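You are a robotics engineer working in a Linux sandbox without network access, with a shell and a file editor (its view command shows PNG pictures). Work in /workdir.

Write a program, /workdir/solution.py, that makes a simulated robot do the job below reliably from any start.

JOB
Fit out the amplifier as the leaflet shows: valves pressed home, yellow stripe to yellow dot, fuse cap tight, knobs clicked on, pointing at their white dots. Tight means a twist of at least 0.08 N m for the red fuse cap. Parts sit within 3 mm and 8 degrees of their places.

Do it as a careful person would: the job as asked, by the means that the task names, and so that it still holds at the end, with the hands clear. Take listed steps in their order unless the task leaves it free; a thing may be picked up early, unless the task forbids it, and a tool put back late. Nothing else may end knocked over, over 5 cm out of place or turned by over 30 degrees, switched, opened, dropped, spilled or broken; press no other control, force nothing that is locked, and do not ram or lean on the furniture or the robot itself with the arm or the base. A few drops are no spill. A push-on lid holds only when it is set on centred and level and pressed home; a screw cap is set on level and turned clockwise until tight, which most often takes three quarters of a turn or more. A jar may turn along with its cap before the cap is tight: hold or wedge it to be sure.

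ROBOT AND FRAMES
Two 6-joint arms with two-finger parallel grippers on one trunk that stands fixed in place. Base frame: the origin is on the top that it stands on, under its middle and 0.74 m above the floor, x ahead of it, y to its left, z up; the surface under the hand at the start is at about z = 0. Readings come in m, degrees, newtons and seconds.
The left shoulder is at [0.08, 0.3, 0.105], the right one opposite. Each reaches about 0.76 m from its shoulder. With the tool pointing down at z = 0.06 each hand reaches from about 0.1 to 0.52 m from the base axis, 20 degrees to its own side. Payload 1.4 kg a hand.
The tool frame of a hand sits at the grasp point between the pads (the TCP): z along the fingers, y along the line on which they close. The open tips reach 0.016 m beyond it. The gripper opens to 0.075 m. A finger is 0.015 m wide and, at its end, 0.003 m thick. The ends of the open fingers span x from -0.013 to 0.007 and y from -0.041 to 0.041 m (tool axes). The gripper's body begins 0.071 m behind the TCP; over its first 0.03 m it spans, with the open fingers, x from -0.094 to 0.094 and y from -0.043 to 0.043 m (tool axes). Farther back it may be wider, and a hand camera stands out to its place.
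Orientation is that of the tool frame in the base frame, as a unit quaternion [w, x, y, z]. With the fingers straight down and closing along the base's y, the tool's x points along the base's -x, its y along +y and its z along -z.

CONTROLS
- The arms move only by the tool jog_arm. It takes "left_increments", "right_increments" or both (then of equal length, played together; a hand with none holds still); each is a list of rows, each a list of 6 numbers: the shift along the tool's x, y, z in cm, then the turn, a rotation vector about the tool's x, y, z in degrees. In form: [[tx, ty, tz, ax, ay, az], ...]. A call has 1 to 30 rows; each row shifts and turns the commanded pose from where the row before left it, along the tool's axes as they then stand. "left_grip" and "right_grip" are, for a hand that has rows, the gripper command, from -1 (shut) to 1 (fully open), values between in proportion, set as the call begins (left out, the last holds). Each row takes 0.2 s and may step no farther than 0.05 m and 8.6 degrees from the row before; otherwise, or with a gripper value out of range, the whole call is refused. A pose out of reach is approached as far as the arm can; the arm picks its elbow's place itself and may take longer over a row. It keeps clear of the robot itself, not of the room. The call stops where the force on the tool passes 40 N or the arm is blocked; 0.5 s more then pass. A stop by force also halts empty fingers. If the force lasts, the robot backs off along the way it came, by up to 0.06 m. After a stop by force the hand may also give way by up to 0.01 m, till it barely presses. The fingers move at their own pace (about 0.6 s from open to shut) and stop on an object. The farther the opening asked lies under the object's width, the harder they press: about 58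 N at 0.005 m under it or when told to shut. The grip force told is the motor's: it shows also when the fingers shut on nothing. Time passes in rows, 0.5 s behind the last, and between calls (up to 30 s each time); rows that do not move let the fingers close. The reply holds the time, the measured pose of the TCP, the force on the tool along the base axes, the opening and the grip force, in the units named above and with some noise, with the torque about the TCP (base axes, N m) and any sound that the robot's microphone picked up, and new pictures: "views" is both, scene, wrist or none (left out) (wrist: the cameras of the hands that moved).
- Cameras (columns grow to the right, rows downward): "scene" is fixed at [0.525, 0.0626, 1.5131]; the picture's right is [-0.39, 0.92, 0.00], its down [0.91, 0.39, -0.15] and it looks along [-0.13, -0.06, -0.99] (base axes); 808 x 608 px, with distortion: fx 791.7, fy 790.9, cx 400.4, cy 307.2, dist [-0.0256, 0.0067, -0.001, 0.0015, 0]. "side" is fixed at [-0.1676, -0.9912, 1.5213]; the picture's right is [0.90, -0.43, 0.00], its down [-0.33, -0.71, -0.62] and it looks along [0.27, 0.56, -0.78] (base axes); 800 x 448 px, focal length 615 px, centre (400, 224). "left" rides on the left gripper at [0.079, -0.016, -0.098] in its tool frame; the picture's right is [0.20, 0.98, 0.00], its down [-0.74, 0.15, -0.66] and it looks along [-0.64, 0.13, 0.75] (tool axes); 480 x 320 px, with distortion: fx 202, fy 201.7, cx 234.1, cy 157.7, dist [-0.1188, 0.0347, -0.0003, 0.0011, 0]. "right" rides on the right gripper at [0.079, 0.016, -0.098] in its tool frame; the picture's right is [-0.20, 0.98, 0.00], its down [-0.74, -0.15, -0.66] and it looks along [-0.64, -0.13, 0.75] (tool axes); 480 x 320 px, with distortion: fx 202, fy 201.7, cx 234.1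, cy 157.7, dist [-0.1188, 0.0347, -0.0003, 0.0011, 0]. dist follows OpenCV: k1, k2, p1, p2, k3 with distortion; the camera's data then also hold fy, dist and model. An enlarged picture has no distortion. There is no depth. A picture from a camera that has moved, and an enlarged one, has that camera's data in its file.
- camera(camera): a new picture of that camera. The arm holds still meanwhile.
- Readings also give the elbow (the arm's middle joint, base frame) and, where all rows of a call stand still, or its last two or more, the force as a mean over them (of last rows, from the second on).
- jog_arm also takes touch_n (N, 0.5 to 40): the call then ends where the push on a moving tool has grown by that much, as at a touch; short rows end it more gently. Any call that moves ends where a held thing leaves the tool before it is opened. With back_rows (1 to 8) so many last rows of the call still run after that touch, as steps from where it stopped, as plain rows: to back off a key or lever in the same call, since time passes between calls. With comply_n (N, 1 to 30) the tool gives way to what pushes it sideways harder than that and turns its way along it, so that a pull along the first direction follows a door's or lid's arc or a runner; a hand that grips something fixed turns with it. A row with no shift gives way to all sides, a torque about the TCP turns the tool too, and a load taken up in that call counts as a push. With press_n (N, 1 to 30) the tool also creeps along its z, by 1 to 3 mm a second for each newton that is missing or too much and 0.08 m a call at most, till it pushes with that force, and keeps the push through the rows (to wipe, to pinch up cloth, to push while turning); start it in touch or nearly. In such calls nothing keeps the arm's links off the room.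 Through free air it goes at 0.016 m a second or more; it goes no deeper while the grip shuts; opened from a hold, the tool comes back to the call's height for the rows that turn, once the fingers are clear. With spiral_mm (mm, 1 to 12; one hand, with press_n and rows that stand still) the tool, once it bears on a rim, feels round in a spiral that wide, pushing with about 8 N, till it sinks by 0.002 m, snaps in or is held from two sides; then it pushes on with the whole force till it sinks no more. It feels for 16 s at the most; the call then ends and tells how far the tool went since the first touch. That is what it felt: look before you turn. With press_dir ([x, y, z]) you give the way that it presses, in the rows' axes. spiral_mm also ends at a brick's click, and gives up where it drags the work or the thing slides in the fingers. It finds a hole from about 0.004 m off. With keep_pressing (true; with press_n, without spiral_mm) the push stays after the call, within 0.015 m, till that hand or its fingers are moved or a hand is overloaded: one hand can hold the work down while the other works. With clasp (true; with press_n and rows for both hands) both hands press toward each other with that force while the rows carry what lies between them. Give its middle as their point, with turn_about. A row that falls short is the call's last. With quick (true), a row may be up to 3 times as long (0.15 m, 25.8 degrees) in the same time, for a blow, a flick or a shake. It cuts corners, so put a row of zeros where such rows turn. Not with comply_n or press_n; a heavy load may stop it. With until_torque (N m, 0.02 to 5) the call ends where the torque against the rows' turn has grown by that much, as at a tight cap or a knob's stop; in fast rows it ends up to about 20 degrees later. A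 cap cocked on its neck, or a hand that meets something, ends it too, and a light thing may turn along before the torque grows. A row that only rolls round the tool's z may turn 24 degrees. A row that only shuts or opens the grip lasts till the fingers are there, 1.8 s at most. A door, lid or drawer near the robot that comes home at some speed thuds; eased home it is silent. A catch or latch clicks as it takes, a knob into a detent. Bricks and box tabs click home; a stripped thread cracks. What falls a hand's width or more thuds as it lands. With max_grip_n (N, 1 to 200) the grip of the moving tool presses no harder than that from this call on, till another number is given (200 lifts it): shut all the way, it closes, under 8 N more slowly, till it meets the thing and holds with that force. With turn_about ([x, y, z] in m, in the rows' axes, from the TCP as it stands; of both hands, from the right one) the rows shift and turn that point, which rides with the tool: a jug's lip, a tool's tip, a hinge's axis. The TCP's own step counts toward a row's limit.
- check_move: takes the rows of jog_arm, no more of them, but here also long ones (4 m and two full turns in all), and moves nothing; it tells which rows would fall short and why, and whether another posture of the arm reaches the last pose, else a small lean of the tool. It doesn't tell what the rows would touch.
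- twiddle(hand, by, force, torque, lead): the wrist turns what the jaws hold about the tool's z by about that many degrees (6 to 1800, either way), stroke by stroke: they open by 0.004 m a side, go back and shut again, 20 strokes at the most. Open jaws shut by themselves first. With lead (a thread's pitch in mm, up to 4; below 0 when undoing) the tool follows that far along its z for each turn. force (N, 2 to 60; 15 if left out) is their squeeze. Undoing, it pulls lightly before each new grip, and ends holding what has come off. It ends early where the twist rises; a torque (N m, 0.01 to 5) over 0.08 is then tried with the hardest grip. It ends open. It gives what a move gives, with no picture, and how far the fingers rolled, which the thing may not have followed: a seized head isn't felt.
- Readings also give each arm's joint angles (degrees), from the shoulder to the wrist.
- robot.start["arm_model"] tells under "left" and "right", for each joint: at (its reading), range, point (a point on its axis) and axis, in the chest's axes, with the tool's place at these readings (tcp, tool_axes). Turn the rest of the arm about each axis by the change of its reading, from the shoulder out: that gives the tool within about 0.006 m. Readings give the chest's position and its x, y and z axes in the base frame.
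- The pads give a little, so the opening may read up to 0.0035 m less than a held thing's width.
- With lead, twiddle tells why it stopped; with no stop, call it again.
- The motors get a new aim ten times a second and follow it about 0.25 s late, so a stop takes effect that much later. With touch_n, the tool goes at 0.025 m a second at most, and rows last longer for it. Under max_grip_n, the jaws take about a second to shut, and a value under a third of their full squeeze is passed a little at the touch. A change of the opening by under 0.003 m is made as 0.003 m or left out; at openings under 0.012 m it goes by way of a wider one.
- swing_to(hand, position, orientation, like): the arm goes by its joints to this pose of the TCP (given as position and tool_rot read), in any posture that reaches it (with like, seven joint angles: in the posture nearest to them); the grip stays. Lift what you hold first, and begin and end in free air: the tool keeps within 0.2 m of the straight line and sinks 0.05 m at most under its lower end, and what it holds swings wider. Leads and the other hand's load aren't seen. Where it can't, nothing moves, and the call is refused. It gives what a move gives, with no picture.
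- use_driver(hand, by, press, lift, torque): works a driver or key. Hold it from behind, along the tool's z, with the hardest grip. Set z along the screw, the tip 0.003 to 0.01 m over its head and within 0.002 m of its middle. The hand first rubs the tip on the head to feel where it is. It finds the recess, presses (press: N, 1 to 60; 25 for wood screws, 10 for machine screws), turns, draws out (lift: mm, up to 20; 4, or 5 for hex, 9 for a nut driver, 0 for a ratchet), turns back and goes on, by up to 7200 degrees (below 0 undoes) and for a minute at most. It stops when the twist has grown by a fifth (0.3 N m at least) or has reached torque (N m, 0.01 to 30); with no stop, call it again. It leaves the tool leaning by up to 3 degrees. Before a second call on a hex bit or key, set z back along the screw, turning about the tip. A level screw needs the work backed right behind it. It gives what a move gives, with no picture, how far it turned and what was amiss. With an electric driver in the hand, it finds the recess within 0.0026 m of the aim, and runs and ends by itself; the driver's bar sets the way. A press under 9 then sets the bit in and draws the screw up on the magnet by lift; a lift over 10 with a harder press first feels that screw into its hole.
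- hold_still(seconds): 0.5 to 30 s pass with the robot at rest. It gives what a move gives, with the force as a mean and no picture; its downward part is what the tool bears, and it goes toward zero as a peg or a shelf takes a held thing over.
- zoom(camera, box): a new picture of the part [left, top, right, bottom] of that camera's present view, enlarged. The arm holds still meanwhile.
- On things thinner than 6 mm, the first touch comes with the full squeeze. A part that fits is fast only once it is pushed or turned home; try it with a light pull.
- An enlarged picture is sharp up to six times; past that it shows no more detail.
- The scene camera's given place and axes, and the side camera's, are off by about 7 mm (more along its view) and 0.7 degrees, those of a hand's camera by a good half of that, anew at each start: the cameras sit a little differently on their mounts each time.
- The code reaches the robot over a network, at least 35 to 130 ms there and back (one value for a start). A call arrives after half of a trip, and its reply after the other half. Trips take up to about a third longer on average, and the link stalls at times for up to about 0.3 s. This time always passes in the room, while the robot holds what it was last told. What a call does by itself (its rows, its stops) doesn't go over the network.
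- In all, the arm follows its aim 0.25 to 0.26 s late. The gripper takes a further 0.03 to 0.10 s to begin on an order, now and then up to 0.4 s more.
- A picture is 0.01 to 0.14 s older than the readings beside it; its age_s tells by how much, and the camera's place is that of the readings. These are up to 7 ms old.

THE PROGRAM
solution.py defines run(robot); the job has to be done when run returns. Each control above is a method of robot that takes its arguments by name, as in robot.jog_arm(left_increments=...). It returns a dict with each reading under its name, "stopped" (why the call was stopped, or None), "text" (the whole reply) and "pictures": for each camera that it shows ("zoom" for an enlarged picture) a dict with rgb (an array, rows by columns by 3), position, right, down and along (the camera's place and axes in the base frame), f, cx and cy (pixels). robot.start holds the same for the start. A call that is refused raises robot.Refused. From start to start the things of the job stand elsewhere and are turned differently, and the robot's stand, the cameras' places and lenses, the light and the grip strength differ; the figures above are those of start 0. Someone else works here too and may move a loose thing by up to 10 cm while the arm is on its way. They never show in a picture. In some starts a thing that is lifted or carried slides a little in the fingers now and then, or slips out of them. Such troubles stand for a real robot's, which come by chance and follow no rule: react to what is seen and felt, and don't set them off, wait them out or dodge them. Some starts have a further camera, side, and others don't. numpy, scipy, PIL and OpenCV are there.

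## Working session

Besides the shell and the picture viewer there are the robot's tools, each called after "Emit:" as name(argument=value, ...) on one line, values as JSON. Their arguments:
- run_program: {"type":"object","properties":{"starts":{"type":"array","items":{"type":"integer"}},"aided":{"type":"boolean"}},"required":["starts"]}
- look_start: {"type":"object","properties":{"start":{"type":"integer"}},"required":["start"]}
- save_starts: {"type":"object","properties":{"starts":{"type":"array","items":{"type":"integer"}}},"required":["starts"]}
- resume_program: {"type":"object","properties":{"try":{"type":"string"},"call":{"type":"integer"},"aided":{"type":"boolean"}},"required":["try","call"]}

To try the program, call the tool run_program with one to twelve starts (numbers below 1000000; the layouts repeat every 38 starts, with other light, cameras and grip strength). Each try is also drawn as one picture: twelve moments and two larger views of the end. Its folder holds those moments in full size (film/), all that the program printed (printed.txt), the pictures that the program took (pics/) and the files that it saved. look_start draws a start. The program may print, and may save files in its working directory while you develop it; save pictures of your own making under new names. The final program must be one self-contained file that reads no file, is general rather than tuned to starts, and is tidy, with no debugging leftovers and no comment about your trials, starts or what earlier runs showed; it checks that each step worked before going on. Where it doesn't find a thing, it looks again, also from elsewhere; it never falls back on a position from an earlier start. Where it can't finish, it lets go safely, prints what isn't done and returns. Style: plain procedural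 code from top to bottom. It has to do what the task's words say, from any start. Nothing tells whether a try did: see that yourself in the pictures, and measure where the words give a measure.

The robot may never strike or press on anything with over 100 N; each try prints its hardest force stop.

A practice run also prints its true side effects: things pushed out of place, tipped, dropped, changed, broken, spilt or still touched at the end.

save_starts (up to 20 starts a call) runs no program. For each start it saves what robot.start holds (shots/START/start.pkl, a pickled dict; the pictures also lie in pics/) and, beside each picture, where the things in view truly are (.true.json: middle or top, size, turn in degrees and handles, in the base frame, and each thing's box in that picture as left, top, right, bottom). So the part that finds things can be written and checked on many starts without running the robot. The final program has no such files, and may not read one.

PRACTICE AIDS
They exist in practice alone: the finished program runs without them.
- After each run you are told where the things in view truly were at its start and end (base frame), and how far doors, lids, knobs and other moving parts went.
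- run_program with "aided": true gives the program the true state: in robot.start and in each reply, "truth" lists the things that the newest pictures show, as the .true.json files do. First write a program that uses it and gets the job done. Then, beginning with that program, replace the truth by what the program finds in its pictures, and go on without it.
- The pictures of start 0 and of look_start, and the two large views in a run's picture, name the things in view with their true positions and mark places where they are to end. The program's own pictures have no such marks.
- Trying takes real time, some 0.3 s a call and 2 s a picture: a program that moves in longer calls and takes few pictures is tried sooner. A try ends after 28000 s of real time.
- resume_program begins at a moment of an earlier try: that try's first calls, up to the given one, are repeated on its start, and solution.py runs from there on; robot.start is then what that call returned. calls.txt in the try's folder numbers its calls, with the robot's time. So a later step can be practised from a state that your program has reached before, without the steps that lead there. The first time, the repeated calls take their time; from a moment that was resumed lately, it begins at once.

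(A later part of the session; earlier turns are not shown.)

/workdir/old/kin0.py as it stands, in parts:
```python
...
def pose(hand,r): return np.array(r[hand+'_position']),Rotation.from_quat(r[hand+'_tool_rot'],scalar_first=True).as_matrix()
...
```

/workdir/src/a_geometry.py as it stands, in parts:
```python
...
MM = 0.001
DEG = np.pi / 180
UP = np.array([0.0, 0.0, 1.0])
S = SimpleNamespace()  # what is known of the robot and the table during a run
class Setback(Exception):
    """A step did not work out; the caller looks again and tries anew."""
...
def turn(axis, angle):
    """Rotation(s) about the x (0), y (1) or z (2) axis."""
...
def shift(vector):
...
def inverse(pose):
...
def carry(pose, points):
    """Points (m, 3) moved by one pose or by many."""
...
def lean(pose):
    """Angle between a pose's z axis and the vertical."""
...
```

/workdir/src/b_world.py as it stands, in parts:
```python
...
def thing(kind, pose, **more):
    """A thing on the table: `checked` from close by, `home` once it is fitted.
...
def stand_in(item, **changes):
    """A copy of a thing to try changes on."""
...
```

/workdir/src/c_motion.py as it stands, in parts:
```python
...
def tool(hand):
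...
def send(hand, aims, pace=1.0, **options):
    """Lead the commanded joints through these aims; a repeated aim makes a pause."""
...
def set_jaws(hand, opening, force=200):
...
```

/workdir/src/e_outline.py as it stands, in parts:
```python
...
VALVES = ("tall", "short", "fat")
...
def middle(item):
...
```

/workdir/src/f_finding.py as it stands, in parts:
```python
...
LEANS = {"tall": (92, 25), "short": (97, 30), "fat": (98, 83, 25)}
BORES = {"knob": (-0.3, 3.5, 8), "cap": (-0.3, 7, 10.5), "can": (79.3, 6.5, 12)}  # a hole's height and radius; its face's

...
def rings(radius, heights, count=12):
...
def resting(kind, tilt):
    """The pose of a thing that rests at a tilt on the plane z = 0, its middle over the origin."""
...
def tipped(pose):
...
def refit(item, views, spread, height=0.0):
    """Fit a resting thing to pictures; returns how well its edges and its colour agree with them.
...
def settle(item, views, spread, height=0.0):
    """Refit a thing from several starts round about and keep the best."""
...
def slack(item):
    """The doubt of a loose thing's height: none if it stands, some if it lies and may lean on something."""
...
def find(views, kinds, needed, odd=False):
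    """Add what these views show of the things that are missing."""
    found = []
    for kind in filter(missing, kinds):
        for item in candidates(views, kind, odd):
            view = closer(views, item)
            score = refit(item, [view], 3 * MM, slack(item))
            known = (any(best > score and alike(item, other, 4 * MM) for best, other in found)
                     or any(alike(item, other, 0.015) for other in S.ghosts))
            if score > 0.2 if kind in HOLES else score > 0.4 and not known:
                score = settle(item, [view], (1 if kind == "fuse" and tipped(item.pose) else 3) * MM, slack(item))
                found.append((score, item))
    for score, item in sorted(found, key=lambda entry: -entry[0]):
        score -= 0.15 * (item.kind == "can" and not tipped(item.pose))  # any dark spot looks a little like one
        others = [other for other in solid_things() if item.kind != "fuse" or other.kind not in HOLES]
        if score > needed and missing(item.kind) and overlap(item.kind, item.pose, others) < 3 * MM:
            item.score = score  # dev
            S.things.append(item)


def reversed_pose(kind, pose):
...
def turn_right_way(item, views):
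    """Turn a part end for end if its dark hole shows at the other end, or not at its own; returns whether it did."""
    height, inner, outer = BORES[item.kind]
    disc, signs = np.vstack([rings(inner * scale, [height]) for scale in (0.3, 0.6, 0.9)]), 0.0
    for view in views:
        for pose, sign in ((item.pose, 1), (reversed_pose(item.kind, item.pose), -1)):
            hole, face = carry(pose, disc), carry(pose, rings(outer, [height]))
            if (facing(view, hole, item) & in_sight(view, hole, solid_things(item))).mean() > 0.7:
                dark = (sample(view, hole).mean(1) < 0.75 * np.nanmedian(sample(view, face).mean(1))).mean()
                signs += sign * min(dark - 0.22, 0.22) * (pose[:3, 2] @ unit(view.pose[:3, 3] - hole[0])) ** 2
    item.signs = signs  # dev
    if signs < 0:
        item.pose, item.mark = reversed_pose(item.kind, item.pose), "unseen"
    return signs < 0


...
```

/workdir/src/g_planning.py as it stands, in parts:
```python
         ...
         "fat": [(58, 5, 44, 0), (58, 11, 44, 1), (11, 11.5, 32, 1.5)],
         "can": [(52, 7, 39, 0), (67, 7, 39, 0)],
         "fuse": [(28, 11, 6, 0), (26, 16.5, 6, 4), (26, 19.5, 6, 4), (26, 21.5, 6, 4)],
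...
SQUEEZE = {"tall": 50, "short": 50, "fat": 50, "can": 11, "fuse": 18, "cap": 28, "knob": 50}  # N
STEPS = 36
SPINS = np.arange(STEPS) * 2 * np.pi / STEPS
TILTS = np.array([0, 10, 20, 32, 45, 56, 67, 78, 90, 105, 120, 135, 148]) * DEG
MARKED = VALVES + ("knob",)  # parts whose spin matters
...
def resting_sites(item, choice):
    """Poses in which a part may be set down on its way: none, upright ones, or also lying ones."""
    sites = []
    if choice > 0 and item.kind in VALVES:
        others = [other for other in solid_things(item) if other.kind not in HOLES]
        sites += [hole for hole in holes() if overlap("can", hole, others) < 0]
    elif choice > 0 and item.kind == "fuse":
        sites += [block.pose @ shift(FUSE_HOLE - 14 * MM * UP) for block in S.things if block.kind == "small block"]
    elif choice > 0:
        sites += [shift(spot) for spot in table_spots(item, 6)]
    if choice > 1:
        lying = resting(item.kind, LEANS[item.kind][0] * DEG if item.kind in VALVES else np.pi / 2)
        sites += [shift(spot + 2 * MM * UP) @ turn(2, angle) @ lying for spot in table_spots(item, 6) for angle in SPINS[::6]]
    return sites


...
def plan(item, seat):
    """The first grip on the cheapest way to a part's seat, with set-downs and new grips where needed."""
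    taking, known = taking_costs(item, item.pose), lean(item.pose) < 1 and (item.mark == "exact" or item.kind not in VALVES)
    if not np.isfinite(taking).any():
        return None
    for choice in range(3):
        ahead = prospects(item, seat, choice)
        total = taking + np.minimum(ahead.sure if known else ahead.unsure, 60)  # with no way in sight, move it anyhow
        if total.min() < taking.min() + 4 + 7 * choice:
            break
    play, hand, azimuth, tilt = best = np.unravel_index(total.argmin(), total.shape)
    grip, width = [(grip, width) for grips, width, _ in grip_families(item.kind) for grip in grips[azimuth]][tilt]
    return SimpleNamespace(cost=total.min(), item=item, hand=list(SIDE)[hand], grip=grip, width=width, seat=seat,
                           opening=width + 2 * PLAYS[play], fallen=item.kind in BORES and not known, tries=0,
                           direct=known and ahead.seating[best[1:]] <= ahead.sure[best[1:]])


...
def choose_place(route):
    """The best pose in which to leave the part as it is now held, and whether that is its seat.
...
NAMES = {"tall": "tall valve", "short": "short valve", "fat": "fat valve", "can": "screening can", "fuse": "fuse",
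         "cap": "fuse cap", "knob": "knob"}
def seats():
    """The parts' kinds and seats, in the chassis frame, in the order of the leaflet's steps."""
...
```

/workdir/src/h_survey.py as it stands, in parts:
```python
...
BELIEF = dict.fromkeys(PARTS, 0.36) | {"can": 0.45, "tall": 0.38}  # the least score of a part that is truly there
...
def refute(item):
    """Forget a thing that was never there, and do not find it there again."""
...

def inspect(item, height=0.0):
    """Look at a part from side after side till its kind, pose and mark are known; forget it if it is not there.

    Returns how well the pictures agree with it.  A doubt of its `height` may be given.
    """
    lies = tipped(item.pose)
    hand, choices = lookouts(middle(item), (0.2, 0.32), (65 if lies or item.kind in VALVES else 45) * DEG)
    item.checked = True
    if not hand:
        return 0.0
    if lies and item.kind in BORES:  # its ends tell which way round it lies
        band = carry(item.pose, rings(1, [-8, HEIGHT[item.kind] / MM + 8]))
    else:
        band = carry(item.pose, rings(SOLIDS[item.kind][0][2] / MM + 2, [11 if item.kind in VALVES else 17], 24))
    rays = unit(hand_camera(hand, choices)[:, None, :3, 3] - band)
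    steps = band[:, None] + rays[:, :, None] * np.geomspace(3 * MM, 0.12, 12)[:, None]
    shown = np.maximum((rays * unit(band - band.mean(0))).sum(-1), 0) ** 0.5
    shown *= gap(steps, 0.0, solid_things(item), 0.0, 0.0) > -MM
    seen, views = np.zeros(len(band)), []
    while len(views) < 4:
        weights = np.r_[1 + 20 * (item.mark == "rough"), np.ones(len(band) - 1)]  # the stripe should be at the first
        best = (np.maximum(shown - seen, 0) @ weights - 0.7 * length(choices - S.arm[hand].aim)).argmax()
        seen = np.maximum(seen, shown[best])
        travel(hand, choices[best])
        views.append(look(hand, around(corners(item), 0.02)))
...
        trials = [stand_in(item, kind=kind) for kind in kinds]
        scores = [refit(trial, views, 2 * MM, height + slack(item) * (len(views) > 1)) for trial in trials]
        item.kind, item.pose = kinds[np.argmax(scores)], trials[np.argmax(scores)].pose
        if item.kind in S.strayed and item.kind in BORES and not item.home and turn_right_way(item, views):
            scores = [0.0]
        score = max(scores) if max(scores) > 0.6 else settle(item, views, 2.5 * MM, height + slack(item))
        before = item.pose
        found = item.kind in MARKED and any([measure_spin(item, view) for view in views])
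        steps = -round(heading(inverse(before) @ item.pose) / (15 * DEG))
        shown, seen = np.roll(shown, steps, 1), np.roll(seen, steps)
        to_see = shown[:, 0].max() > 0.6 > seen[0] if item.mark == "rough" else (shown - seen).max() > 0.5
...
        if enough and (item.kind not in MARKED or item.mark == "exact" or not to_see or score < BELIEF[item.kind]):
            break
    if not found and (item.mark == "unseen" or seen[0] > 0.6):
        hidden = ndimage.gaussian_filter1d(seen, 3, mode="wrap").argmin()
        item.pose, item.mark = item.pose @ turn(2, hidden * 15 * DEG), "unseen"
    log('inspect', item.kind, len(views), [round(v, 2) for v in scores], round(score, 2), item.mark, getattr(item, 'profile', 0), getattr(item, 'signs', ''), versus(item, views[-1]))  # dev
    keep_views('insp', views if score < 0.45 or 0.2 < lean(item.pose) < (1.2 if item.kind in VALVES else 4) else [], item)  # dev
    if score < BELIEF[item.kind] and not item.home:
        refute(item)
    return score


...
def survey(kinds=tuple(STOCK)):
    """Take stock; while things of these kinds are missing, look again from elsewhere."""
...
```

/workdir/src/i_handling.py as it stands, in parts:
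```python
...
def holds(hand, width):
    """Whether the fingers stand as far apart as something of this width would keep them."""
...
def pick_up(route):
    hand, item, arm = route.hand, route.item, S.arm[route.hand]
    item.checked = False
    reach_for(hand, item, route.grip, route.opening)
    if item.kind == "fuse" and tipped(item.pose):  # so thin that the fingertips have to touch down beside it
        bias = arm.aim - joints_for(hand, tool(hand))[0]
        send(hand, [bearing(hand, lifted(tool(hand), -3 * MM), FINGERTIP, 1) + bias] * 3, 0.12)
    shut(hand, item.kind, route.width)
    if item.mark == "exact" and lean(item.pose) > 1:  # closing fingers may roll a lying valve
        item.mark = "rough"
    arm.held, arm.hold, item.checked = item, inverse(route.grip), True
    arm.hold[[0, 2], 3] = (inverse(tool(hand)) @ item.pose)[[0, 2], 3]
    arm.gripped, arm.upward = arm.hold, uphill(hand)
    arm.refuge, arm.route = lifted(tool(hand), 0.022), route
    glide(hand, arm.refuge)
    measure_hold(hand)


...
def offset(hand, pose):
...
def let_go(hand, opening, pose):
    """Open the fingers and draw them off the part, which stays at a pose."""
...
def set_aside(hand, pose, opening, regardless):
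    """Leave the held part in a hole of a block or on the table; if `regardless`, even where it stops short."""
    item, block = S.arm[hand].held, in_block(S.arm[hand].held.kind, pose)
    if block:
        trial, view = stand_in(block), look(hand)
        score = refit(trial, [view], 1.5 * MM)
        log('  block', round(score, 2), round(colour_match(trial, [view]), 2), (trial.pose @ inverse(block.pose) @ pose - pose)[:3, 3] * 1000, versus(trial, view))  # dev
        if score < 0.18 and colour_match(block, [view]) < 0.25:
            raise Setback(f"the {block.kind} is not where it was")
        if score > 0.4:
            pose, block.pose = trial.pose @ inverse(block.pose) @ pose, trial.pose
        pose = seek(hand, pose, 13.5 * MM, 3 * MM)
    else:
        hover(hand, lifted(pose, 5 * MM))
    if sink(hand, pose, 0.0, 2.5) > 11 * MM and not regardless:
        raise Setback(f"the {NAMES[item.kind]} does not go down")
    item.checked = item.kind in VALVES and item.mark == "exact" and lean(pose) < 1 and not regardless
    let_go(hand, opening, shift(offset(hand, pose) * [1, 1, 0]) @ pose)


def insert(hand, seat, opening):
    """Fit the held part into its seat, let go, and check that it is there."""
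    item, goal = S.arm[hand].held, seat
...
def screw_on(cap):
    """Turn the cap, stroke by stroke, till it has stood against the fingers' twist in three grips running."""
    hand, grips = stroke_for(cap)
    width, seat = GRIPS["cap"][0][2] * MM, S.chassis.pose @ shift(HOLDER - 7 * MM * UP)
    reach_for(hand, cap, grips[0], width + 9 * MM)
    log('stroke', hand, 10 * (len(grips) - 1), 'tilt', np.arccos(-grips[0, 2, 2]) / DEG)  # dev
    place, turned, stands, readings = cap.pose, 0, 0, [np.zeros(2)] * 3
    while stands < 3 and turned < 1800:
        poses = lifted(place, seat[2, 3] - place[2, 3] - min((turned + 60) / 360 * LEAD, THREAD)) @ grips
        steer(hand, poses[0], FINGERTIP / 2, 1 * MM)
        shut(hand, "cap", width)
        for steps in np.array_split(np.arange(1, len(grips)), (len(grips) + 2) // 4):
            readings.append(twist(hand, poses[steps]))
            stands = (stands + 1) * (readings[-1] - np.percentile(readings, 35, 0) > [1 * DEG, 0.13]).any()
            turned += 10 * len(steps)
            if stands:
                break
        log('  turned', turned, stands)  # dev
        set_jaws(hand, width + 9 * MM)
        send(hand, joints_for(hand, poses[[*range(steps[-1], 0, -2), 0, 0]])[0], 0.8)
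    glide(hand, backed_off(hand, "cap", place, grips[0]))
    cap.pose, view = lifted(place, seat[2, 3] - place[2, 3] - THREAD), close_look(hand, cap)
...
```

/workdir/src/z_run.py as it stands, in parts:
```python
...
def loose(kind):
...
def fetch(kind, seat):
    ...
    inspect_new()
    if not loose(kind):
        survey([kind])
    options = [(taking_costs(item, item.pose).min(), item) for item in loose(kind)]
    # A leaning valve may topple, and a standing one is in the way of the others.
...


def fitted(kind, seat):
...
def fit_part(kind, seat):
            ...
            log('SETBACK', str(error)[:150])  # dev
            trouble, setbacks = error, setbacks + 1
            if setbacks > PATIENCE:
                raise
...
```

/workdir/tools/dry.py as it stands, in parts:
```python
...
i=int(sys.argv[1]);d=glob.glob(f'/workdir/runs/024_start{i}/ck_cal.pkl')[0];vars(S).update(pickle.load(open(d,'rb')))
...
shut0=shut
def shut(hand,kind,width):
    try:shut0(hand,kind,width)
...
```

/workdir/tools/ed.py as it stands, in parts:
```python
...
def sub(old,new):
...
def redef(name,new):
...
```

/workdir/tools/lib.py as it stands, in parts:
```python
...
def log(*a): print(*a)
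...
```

View /workdir/view/a.png

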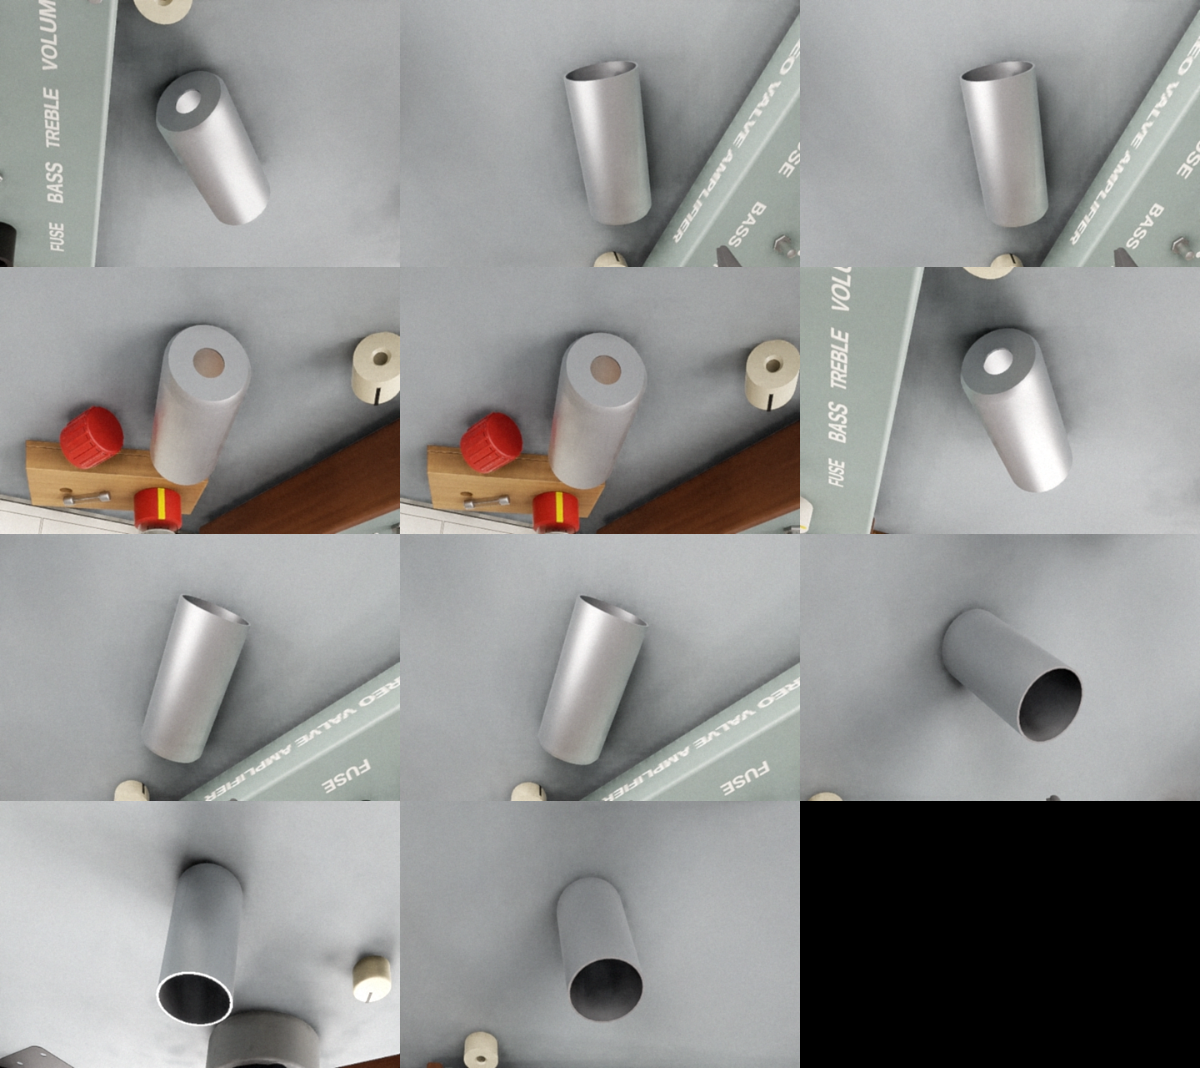

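```bash
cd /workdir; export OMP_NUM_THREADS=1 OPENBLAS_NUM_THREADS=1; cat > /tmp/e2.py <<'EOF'
exec(open('/workdir/tools/ed.py').read())
sub('''BORES = {"knob": (-0.3, 3.5, 8), "cap": (-0.3, 7, 10.5), "can": (79.3, 6.5, 12)}  # a hole's height and radius; its face's''',
    '''BORES = {"knob": (3.5, 8), "cap": (7, 10.5)}  # the radii in mm of the hole underneath and of the face round it''')
sub('''    height, inner, outer = BORES[item.kind]
    disc, signs = np.vstack([rings(inner * scale, [height]) for scale in (0.3, 0.6, 0.9)]), 0.0''',
'''    inner, outer = BORES[item.kind]
    disc, signs = np.vstack([rings(inner * scale, [-0.3]) for scale in (0.3, 0.6, 0.9)]), 0.0''')
sub('''carry(pose, rings(outer, [height]))''','''carry(pose, rings(outer, [-0.3]))''')
sub('''        score -= 0.15 * (item.kind == "can" and not tipped(item.pose))  # any dark spot looks a little like one''',
    '''        score -= 0.15 * (item.kind == "can")  # much else looks a little like one''')
sub('''    if lies and item.kind in BORES:  # its ends''','''    if lies and item.kind not in VALVES:  # its ends''')
sub('''        kinds = VALVES if item.kind in VALVES and not lies and not item.home else [item.kind]
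        trials = [stand_in(item, kind=kind) for kind in kinds]
        scores = [refit(trial, views, 2 * MM, height + slack(item) * (len(views) > 1)) for trial in trials]
        item.kind, item.pose = kinds[np.argmax(scores)], trials[np.argmax(scores)].pose
        if item.kind in S.strayed and item.kind in BORES and not item.home and turn_right_way(item, views):
            scores = [0.0]
        score = max(scores) if max(scores) > 0.6 else settle(item, views, 2.5 * MM, height + slack(item))
''','''        score = identify(item, views, height)
''')
sub('''def inspect(item, height=0.0):''','''def identify(item, views, height):
    """Fit a part to close views, as another kind of valve or the other way up if that suits them better."""
    trials, strayed = [stand_in(item)], item.kind in S.strayed and not item.home
    if item.kind in VALVES and not tipped(item.pose) and not item.home:
        trials = [stand_in(item, kind=kind) for kind in VALVES]
    elif item.kind == "can" and strayed:
        trials.append(stand_in(item, pose=reversed_pose("can", item.pose)))
    scores = [refit(trial, views, 2 * MM, height + slack(item) * (len(views) > 1)) for trial in trials]
    item.kind, item.pose = trials[np.argmax(scores)].kind, trials[np.argmax(scores)].pose
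    item.scores = scores  # dev
    if (item.kind in BORES and strayed and turn_right_way(item, views)) or max(scores) <= 0.6:
        return settle(item, views, 2.5 * MM, height + slack(item))
    return max(scores)


def inspect(item, height=0.0):''')
sub('''[round(v, 2) for v in scores], round(score, 2), item.mark''','''[round(v, 2) for v in item.scores], round(score, 2), item.mark''')
sub('''        enough = len(views) > max(lies, score < 0.5, 2 * (BELIEF[item.kind] - 0.05 < score < 0.48))
        if enough and (item.kind not in MARKED or item.mark == "exact" or not to_see or score < BELIEF[item.kind]):''',
'''        belief = 0.51 if lies and item.kind == "can" else BELIEF[item.kind]
        enough = len(views) > max(lies, score < 0.5, 2 * (belief - 0.05 < score < max(belief, 0.48)))
        if enough and (item.kind not in MARKED or item.mark == "exact" or not to_see or score < belief):''')
sub('''    if score < BELIEF[item.kind] and not item.home:''','''    if score < belief and not item.home:''')
sub('''"can": [(52, 7, 39, 0), (67, 7, 39, 0)],''','''"can": [(52, 7, 39, 0), (67, 7, 39, 0), (14, 7, 39, 3)],''')
sub('''fallen=item.kind in BORES and not known''','''fallen=item.kind not in VALVES and not known''')
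sub('''        lying = resting(item.kind, LEANS[item.kind][0] * DEG if item.kind in VALVES else np.pi / 2)
        sites += [shift(spot + 2 * MM * UP) @ turn(2, angle) @ lying for spot in table_spots(item, 6) for angle in SPINS[::6]]
''','''        sites += [shift(spot + 2 * MM * UP) @ turn(2, angle) @ resting(item.kind, tilt * DEG)
                  for spot in table_spots(item, 6) for angle in SPINS[::6] for tilt in RELEASES[item.kind]]
''')
sub('''STEPS = 36
''','''# Leans in degrees at which a part may be let go on the table.  From a slant a knob or a cap drops onto its nearest face.
RELEASES = {"tall": (92,), "short": (97,), "fat": (98,), "can": (90,), "fuse": (90,), "cap": (103, 26), "knob": (103, 26)}
STEPS = 36
''')
sub('''    let_go(hand, opening, shift(offset(hand, pose) * [1, 1, 0]) @ pose)
''','''    let_go(hand, opening, shift(offset(hand, pose) * [1, 1, 0]) @ pose)
    if item.kind in BORES:
        way, tilt = np.arctan2(*pose[1::-1, 2]), round(lean(pose) / (90 * DEG)) * 90 * DEG
        item.pose, item.mark = shift(middle(item) * [1, 1, 0]) @ turn(2, way) @ resting(item.kind, tilt), "unseen"
''')
redef('shut','''
def shut(hand, item, width):
    """Close the fingers on a part and check that they hold it."""
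    arm, opening = S.arm[hand], S.arm[hand].asked
    set_jaws(hand, 0.0, SQUEEZE[item.kind])
    send(hand, [arm.aim] * 2)
    if not holds(hand, width) or arm.opening > width + 4 * MM:
        log('  shut at', arm.opening * 1000)  # dev
        if arm.opening < 2 * MM and not tipped(item.pose):
            refute(item)
        S.shunned.append(tool(hand))
        set_jaws(hand, opening)
        raise Setback(f"the fingers did not close on the {NAMES[item.kind]}")
''')
sub('''shut(hand, item.kind, route.width)''','''shut(hand, item, route.width)''')
sub('''shut(hand, "cap", width)''','''shut(hand, cap, width)''')
sub('''    if not loose(kind):
        survey([kind])
''','''    if not loose(kind):
        raise Setback(f"no {NAMES[kind]} is to be seen")
''')
sub('''setbacks = error, setbacks + 1
''','''setbacks = error, setbacks + (1 if loose(kind) or fitted(kind, seat) else 2)
''')
EOF
python3 /tmp/e2.py; sed -i 's/^def shut(hand,kind,width):/def shut(hand,kind,width):  # kind = item/' tools/dry.py; cat > /tmp/p1.py <<'EOF'
exec(open('/workdir/tools/lib.py').read())
vars(S).update(pickle.load(open('/workdir/runs/047_start71/ck_341.pkl','rb')))
for it in [i for i in S.things if i.kind in ('knob','cap','can')]:
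    seat=[S.chassis.pose@s for k,s in seats() if k==it.kind][0]
    t=time.time();r=plan(it,seat)
    print(it.kind,middle(it),round(lean(it.pose)/DEG),r and (r.hand,round(r.cost,1),round(180-lean(r.grip)/DEG),r.fallen,r.direct),round(time.time()-t))
    if r and r.fallen:
        a=S.arm[r.hand];a.held=it;a.hold=inverse(r.grip);r.tries=1;t=time.time();p,s=choose_place(r);print('   ->',p[:3,3],round(lean(p)/DEG),s,round(time.time()-t));a.held=None
f=thing('fuse',shift([.33,-.2,0])@turn(2,1.)@resting('fuse',np.pi/2));S.things=[i for i in S.things if i.kind!='fuse']+[f]
for ang in (1.,2.5,4.,5.5):
    f.pose=shift([.33,-.14,0])@turn(2,ang)@resting('fuse',np.pi/2);f.pose=shift([-.12,-.12,0])@f.pose
    r=plan(f,[S.chassis.pose@s for k,s in seats() if k=='fuse'][0]);print('fuse',ang,r and (r.hand,round(r.cost,1),round(180-lean(r.grip)/DEG),inverse(r.grip)[:3,3]))
    if r:
        a=S.arm[r.hand];a.held=f;a.hold=inverse(r.grip);r.tries=1;p,s=choose_place(r);print('   ->',p[:3,3],round(lean(p)/DEG),s);a.held=None
EOF
time python3 /tmp/p1.py
```

```text
knob [ 0.06 -0.13  0.01] 0 ('left', np.float64(1.9), 10, False, np.True_) 1
knob [ 0.27 -0.12  0.01] 180 ('right', np.float64(13.2), 148, True, np.False_) 14
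   -> [ 0.16 -0.01  0.02] 103 False 14
cap [ 0.41 -0.3   0.01] 90 ('right', np.float64(8.1), 56, True, np.False_) 15
   -> [ 0.14 -0.    0.01] 26 False 15
can [ 0.35 -0.27  0.02] 90 ('right', np.float64(4.7), 67, True, np.False_) 2
   -> [ 0.18 -0.14  0.  ] 0 False 1
knob [ 0.29 -0.21  0.01] 90 ('right', np.float64(12.0), 105, True, np.False_) 13
   -> [0.16 0.07 0.02] 103 False 14
fuse 1.0 ('left', np.float64(17.5), 67, array([-0.02,  0.  ,  0.03]))
   -> [ 0.21 -0.15  0.01] 90 False
fuse 2.5 ('right', np.float64(16.1), 90, array([-0.03,  0.  ,  0.02]))
   -> [ 0.21 -0.15  0.01] 90 False
fuse 4.0 ('right', np.float64(18.9), 105, array([-0.03,  0.  ,  0.01]))
   -> [ 0.21 -0.15  0.01] 90 False
fuse 5.5 ('right', np.float64(9.7), 56, array([ 0.02, -0.  ,  0.04]))
   -> [ 0.47 -0.29  0.  ] 0 False
real	2m14.913s
user	2m14.338s
sys	0m0.368s
```

```bash
cd /workdir; cat src/a_geometry.py src/c_motion.py
```

```text
"""Fit out the valve amplifier as its leaflet shows.

The chassis is the measuring standard: the fixed cameras and both arms are
calibrated against its sockets, and all poses (4x4 matrices, metres) live in
the frame that results.  Each part is then found, picked up, set down and
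gripped anew where its final grip is out of reach, fitted, and checked.
"""
from types import SimpleNamespace

import cv2
import numpy as np
from scipy import ndimage
from scipy.optimize import least_squares
from scipy.spatial import ConvexHull
from scipy.spatial.transform import Rotation

MM = 0.001
DEG = np.pi / 180
UP = np.array([0.0, 0.0, 1.0])

S = SimpleNamespace()  # what is known of the robot and the table during a run


class Setback(Exception):
    """A step did not work out; the caller looks again and tries anew."""


# ---------------------------------------------------------------- poses

def turn(axis, angle):
    """Rotation(s) about the x (0), y (1) or z (2) axis."""
    angle = np.asarray(angle, float)
    i, j = (axis + 1) % 3, (axis + 2) % 3
    pose = np.zeros(angle.shape + (4, 4))
    pose[..., axis, axis] = pose[..., 3, 3] = 1
    pose[..., i, i] = pose[..., j, j] = np.cos(angle)
    pose[..., j, i] = np.sin(angle)
    pose[..., i, j] = -pose[..., j, i]
    return pose


def shift(vector):
    vector = np.asarray(vector, float)
    pose = np.tile(np.eye(4), vector.shape[:-1] + (1, 1))
    pose[..., :3, 3] = vector
    return pose


def lifted(pose, height):
    return shift(np.multiply.outer(height, UP)) @ pose


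def inverse(pose):
    result = pose.copy()
    result[..., :3, :3] = np.swapaxes(pose[..., :3, :3], -1, -2)
    result[..., :3, 3] = -(result[..., :3, :3] @ pose[..., :3, 3:])[..., 0]
    return result


def carry(pose, points):
    """Points (m, 3) moved by one pose or by many."""
    points = np.asarray(points, float)
    moved = np.atleast_2d(points) @ np.swapaxes(pose[..., :3, :3], -1, -2) + pose[..., None, :3, 3]
    return moved[..., 0, :] if points.ndim == 1 else moved


def from_vector(vector):
    """Pose from a shift and a rotation vector."""
    pose = shift(vector[..., :3])
    pose[..., :3, :3] = Rotation.from_rotvec(vector[..., 3:]).as_matrix()
    return pose


def to_vector(pose):
    return np.concatenate([pose[..., :3, 3], Rotation.from_matrix(pose[..., :3, :3]).as_rotvec()], -1)


def length(vector):
    return np.linalg.norm(vector, axis=-1)


def unit(vector):
    return vector / np.maximum(length(vector), 1e-12)[..., None]


def wrap(angle):
    return (angle + np.pi) % (2 * np.pi) - np.pi


def heading(pose):
    return np.arctan2(pose[..., 1, 0], pose[..., 0, 0])


def lean(pose):
    """Angle between a pose's z axis and the vertical."""
    return np.arccos(np.clip(pose[..., 2, 2], -1, 1))


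def upright(pose):
    """The pose with its lean taken out by the shortest turn."""
    axis = unit(np.cross(pose[:3, 2], UP) + [1e-12, 0, 0])
    result = from_vector(np.r_[0, 0, 0, axis * lean(pose)]) @ pose
    result[:3, 3] = pose[:3, 3]
    return result


def in_batches(function, rows, size=1000):
    """A function of many rows, worked out a batch at a time to save memory."""
    return np.concatenate([function(rows[first:first + size]) for first in range(0, max(len(rows), 1), size)])


def lattice(*axes):
    """All combinations of the given coordinates, one per row."""
    return np.stack(np.meshgrid(*axes, indexing="ij"), -1).reshape(-1, len(axes))


# ---------------------------------------------------------------- arm kinematics

SIDE = {"left": 1.0, "right": -1.0}
OTHER = {"left": "right", "right": "left"}
UPPER_ARM, FOREARM, WRIST = 0.264, np.array([0.245, 0.0, 0.06]), 0.074
FLANGE = turn(1, np.pi / 2) @ shift([0.044, 0.0, 0.1663])
FINGERTIP = 17.5 * MM * UP  # in the tool frame
STIFFNESS = np.array([80.0, 80.0, 80.0, 10.0, 10.0, 10.0])  # N m / rad
LINK_MASS = np.array([1.47, 0.98, 0.87, 0.7])
JOINT_AXIS = (2, 1, 1, 1, 2, 0)
LOW = np.array([-148, -88, -88, -88, -88, -118]) * DEG
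HIGH = np.array([148, 118, 85, 88, 88, 118]) * DEG


def shoulder(hand):
    return np.array([0.06, 0.3 * SIDE[hand], 0.105])


def link_frames(hand, joints):
    """Nominal frames of the six joints, then of the tool."""
    steps = (shoulder(hand), [0.02, 0, 0], [0, 0, UPPER_ARM], FOREARM, [WRIST, 0, 0], [0, 0, 0])
    frames = [np.eye(4)]
    for k, step in enumerate(steps):
        frames.append(frames[-1] @ shift(step) @ turn(JOINT_AXIS[k], joints[..., k]))
    return frames[1:] + [frames[-1] @ FLANGE]


def nominal_joints(hand, pose):
    """Joint angles for a tool pose, and whether the arm is long enough for it."""
    wrist = pose @ inverse(FLANGE)
    reach = wrist[..., :3, 3] - shoulder(hand)
    swing = np.arctan2(reach[..., 1], reach[..., 0])
    axes = turn(2, -swing) @ wrist
    pitch = np.arctan2(-axes[..., 2, 0], axes[..., 0, 0])
    out = np.hypot(reach[..., 0], reach[..., 1]) - 0.02 - WRIST * np.cos(pitch)
    up = reach[..., 2] + WRIST * np.sin(pitch)
    span, fore = np.hypot(out, up), length(FOREARM)
    at_shoulder = (UPPER_ARM ** 2 + span ** 2 - fore ** 2) / (2 * UPPER_ARM * span)
    at_elbow = (span ** 2 - UPPER_ARM ** 2 - fore ** 2) / (2 * UPPER_ARM * fore)
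    second = np.arctan2(out, up) - np.arccos(np.clip(at_shoulder, -1, 1))
    third = np.arccos(np.clip(at_elbow, -1, 1)) - np.arctan2(FOREARM[0], FOREARM[2])
    joints = np.stack([swing, second, third, wrap(pitch - second - third),
                       np.arcsin(np.clip(axes[..., 1, 0], -1, 1)),
                       np.arctan2(-axes[..., 1, 2], axes[..., 1, 1])], -1)
    return joints, np.abs(at_elbow) < 1


def joint_torques(frames, point, force):
    """Torque about each joint of a force that acts at a point."""
    return np.stack([(np.cross(point - frame[..., :3, 3], force) * frame[..., :3, axis]).sum(-1)
                     for frame, axis in zip(frames, JOINT_AXIS)], -1)


def gravity_torques(hand, joints):
    frames = link_frames(hand, joints)
    origin = [frame[..., :3, 3] for frame in frames]
    centres = ((origin[1] + origin[2]) / 2, (origin[2] + origin[3]) / 2, origin[4],
               carry(frames[6], [-0.044, 0, -0.1]))
    return sum(joint_torques(frames, centre, -9.8 * mass * UP) * (np.arange(6) <= last)
               for centre, mass, last in zip(centres, LINK_MASS, (1, 2, 3, 5)))


def true_frames(hand, joints, errors=None):
    """Where the links truly are at these joint readings.

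    `errors` has four rows: joint zeros, joint sag per N m, the pose error of
    the arm's base, and that of the camera's mount.
    """
    zero, sag, base, _ = S.arm[hand].errors if errors is None else errors
    base = shift(shoulder(hand)) @ from_vector(base) @ shift(-shoulder(hand))
    return [base @ frame for frame in link_frames(hand, joints + zero + sag * gravity_torques(hand, joints))]


def tool_at(hand, joints):
    return true_frames(hand, joints)[6]


def joints_for(hand, pose):
    """Joint readings at which the tool truly has a pose, and their room to the joint limits."""
    zero, sag, base, _ = S.arm[hand].errors
    base = shift(shoulder(hand)) @ from_vector(base) @ shift(-shoulder(hand))
    joints, reached = nominal_joints(hand, inverse(base) @ pose)
    joints = joints - zero - sag * gravity_torques(hand, joints - zero)
    bend = np.maximum(joints[..., 2] + np.arctan2(FOREARM[0], FOREARM[2]), 0)
    spare_reach = (UPPER_ARM + length(FOREARM)) * (1 - np.cos(bend / 2)) - 2.5 * MM
    room = np.minimum(np.minimum(joints - LOW, HIGH - joints).min(-1), spare_reach / (2.2 * MM) * DEG)
    return joints, np.where(reached, room, -1.0)


# ---------------------------------------------------------------- moving

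HEADROOM = 0.13  # all loose things are lower than this
LEEWAY = np.array([0.8, 1.2, 1.2, 2.5, 2.5, 2.5]) * DEG  # how far an aim may lead a joint in free air


def read_pose(reply, hand):
    pose = shift(reply[hand + "_position"])
    pose[:3, :3] = Rotation.from_quat(reply[hand + "_tool_rot"], scalar_first=True).as_matrix()
    return pose


def take_in(reply):
    for hand, arm in S.arm.items():
        arm.joints = nominal_joints(hand, read_pose(reply, hand))[0]
        arm.opening = reply[hand + "_grip_width"]
    S.reply, S.clicked = reply, S.clicked or "snap" in str(reply.get("heard"))


def tool(hand):
    return tool_at(hand, S.arm[hand].joints)


def subdivided(start, end, step):
    """Joint rows from just after `start` to `end`, none farther apart than `step`."""
    return np.linspace(start, end, int(np.abs(end - start).max() / step) + 2)[1:]


def row_poses(hand, start, end, pace):
    """Nominal tool poses, one per row, along a straight line in joint space."""
    poses = link_frames(hand, np.vstack([start, subdivided(start, end, 0.25 * DEG)]))[6]
    steps = to_vector(inverse(poses[:-1]) @ poses[1:])
    effort = np.maximum(length(steps[:, :3]) / 0.04, length(steps[:, 3:]) / (7.5 * DEG))
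    effort = np.r_[0, np.cumsum(np.maximum(effort, np.abs(end - start).max() / len(steps) / (9 * DEG)))] / pace
    shares = np.interp(np.linspace(0, effort[-1], int(effort[-1]) + 2)[1:], effort, np.linspace(0, 1, len(effort)))
    return list(link_frames(hand, start + shares[:, None] * (end - start))[6])


def send(hand, aims, pace=1.0, **options):
    """Lead the commanded joints through these aims; a repeated aim makes a pause."""
    arm = S.arm[hand]
    poses = [link_frames(hand, arm.aim)[6]]
    for start, end in zip([arm.aim] + list(aims), aims):
        poses += row_poses(hand, start, end, pace)
    poses = np.array(poses)
    rows = (to_vector(inverse(poses[:-1]) @ poses[1:]) * np.repeat([100, 1 / DEG], 3)).tolist()
    arm.aim = np.array(aims[-1])
    for first in range(0, len(rows), 30):
        take_in(S.robot.jog_arm(**{hand + "_increments": rows[first:first + 30]}, **options))
        reason = S.reply["stopped"] or next((told for key, told in S.reply.items() if "out of reach" in key), None)
        if reason:
            command(hand, arm.joints)
            raise Setback(f"the {hand} arm stopped: {reason}")


def command(hand, joints):
    """State the joints' aim outright; rows only add to it, and their small errors add up."""
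    pose, S.arm[hand].aim = link_frames(hand, joints)[6], joints
    try:
        take_in(S.robot.swing_to(hand=hand, position=pose[:3, 3].tolist(), like=S.reply[hand + "_joint angles"],
                                 orientation=Rotation.from_matrix(pose[:3, :3]).as_quat(scalar_first=True).tolist()))
    except S.robot.Refused as error:
        log('SWING REFUSED', error)  # dev
        take_in(S.robot.hold_still(seconds=0.5))


def set_jaws(hand, opening, force=200):
    arm = S.arm[hand]
    arm.asked = opening
    send(hand, [arm.aim], **{hand + "_grip": float(np.clip(opening / 0.0375 - 1, -1, 1))}, max_grip_n=force)


def load_balls(hand):
    """Balls for the fingers as they stand and for what they hold."""
    arm = S.arm[hand]
    balls = finger_balls(max(arm.opening, arm.asked))
    if arm.held:
        load = part_balls(arm.held.kind)
        balls = np.vstack([balls, np.c_[carry(arm.hold, load[:, :3]), load[:, 3]]])
    return balls


def obstacles(hand, *spared):
    spared = spared + tuple(arm.held for arm in S.arm.values())
    things = [item for item in S.things if not any(item is other for other in spared)]
    return things + arm_things(OTHER[hand], S.arm[OTHER[hand]].joints)


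def lowest(hand, joints, balls):
    """Height of the lowest point of the hand and its load."""
    balls, tools = np.vstack([balls, body_balls(hand)]), tool_at(hand, joints)
    return (tools[..., 2, :3] @ balls[:, :3].T - balls[:, 3]).min(-1) + tools[..., 2, 3]


def plan_path(hand, start, end, margin, climb):
    """Joint waypoints that keep a margin to everything, by growing trees from both ends.

    Away from its ends the path climbs (metres per radian) over whatever may stand about unseen.
    """
    balls, things = load_balls(hand), obstacles(hand)
    ends = np.array([start, end])
    at_ends, low_ends = clearance(hand, ends, balls, things) - 2 * MM, lowest(hand, ends, balls) - 2 * MM
    weights = np.array([1.0, 1.0, 0.8, 0.5, 0.4, 0.3])

    def free_part(a, b):
        rows = subdivided(a * weights, b * weights, 1.2 * DEG) / weights
        from_ends = length((rows[:, None] - ends) * weights)
        needed = np.minimum(margin, (at_ends + 0.05 * from_ends).min(1))
        height = np.minimum(HEADROOM, (low_ends + climb * from_ends).min(1))
        blocked = np.flatnonzero((clearance(hand, rows, balls, things) < needed) | (lowest(hand, rows, balls) < height))
        return rows[:max(blocked[0] - 1, 0)] if len(blocked) else rows, not len(blocked)

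    def grow(tree, target):
        parent = length((np.array([node for node, _ in tree]) - target) * weights).argmin()
        rows, reached = free_part(tree[parent][0], target)
        if len(rows):
            tree.append((rows[-1], parent))
        return len(rows) > 0, reached

    def branch(tree):
        nodes, index = [], len(tree) - 1
        while index is not None:
            node, index = tree[index]
            nodes.append(node)
        return nodes

    if free_part(start, end)[1]:
        return [end]
    trees = [(start, None)], [(end, None)]
    for attempt in range(500):
        one, other = trees[attempt % 2], trees[1 - attempt % 2]
        spread = min(8 + attempt / 2, 60) * DEG
        target = one[0][0] + S.random.uniform(0, 0.6) * (other[0][0] - one[0][0]) + S.random.normal(0, spread, 6)
        target = np.clip(target, LOW + 4 * DEG, HIGH - 4 * DEG)
        target[2] = max(target[2], -60 * DEG)
        if grow(one, target)[0] and grow(other, one[-1][0])[1]:
            break
    else:
        return None
    path = branch(trees[0])[::-1] + branch(trees[1])[1:]
    for _ in range(30):
        i, j = np.sort(S.random.uniform(0, len(path) - 1, 2))
        a, b = (path[int(k)] + k % 1 * (path[int(k) + 1] - path[int(k)]) for k in (i, j))
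        if int(i) < int(j) and free_part(a, b)[1]:
            path = path[:int(i) + 1] + [a, b] + path[int(j) + 1:]
    kept = [0]
    while kept[-1] < len(path) - 1:
        kept.append(next(k for k in range(len(path) - 1, kept[-1], -1)
                         if k == kept[-1] + 1 or free_part(path[kept[-1]], path[k])[1]))
    return [path[k] for k in kept[1:]]


def travel(hand, joints):
    """Go to these joint readings round whatever is in the way."""
    arm = S.arm[hand]
    for margin, climb in ((0.03, 0.2), (0.02, 0.05), (0.01, 0.0)):
        path = plan_path(hand, arm.aim, joints, margin, climb)
        if path:
            arm.refuge = None
            send(hand, np.repeat(path, 2, axis=0))
            if np.abs(arm.aim - arm.joints).max() > 0.8 * DEG:
                was = (arm.aim - arm.joints) / DEG  # dev
                command(hand, joints)
                log('  resync', hand, was, (arm.aim - arm.joints) / DEG)  # dev
            arm.refuge = tool(hand)  # where to draw back to after a setback
            return
    raise Setback(f"no free path for the {hand} arm")


def parked(hand, swing=125):
    return np.array([swing * SIDE[hand], -15, 10, 75, 0, 0]) * DEG


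def park(hand, swing=125):
    if np.abs(S.arm[hand].aim - parked(hand, swing)).max() > DEG:
        travel(hand, parked(hand, swing))


def between(start, end, step=0.012):
    """Poses along a straight line from just after `start` to `end`."""
    change = to_vector(inverse(start) @ end)
    count = int(max(length(change[:3]) / step, length(change[3:]) / (4 * DEG))) + 2
    return start @ from_vector(np.linspace(0, 1, count)[1:, None] * change)


def nearest_joints(hand, pose):
    """Joint readings for a pose; where it is just out of reach, the fingertips keep to it and the tool leans."""
    joints, room = joints_for(hand, pose)
    if room > 0.5 * DEG:
        return joints
    low, high = np.maximum(LOW + DEG, [-9, -9, -64 * DEG, -9, -9, -9]), HIGH - DEG

    def misfit(trial):
        change = to_vector(shift(-FINGERTIP) @ inverse(pose) @ tool_at(hand, trial) @ shift(FINGERTIP))
        return change / np.repeat([1.5 * MM, 10 * DEG], 3)

    fit = least_squares(misfit, np.clip(joints, low + 0.01, high - 0.01), bounds=(low, high))
    if length(fit.fun) > 1:
        raise Setback(f"a pose is out of the {hand} arm's reach")
    return fit.x


def glide(hand, pose, pace=0.3):
    """Move the tool along a straight line."""
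    arm = S.arm[hand]
    joints = [nearest_joints(hand, step) for step in between(tool(hand), pose)]
    send(hand, joints + np.clip(arm.aim - arm.joints, -0.5 * DEG, 0.5 * DEG), pace)


def steer(hand, pose, point=(0.0, 0.0, 0.0), tolerance=0.7 * MM):
    """Correct the tool's pose till a point on it is in place, the height counting less; returns what is left."""
    arm, wanted = S.arm[hand], nearest_joints(hand, pose)
    for corrections in range(7):
        miss = length((carry(tool(hand), point) - carry(pose, point)) * [1, 1, 0.5])
        if miss < tolerance or corrections == 6:
            return miss
        send(hand, [wanted + np.clip(arm.aim - wanted + 0.8 * (wanted - arm.joints), -LEEWAY, LEEWAY)])


def bearing(hand, pose, point, force, twist=0.0):
    """The joint aim with which the tool, held up at this pose, presses down at a point and twists about the vertical."""
    joints = joints_for(hand, pose)[0]
    frames = true_frames(hand, joints)
    upward = np.array([frame[2, axis] for frame, axis in zip(frames, JOINT_AXIS)])
    return joints + (joint_torques(frames, carry(pose, point), -force * UP) + twist * upward) / STIFFNESS
```

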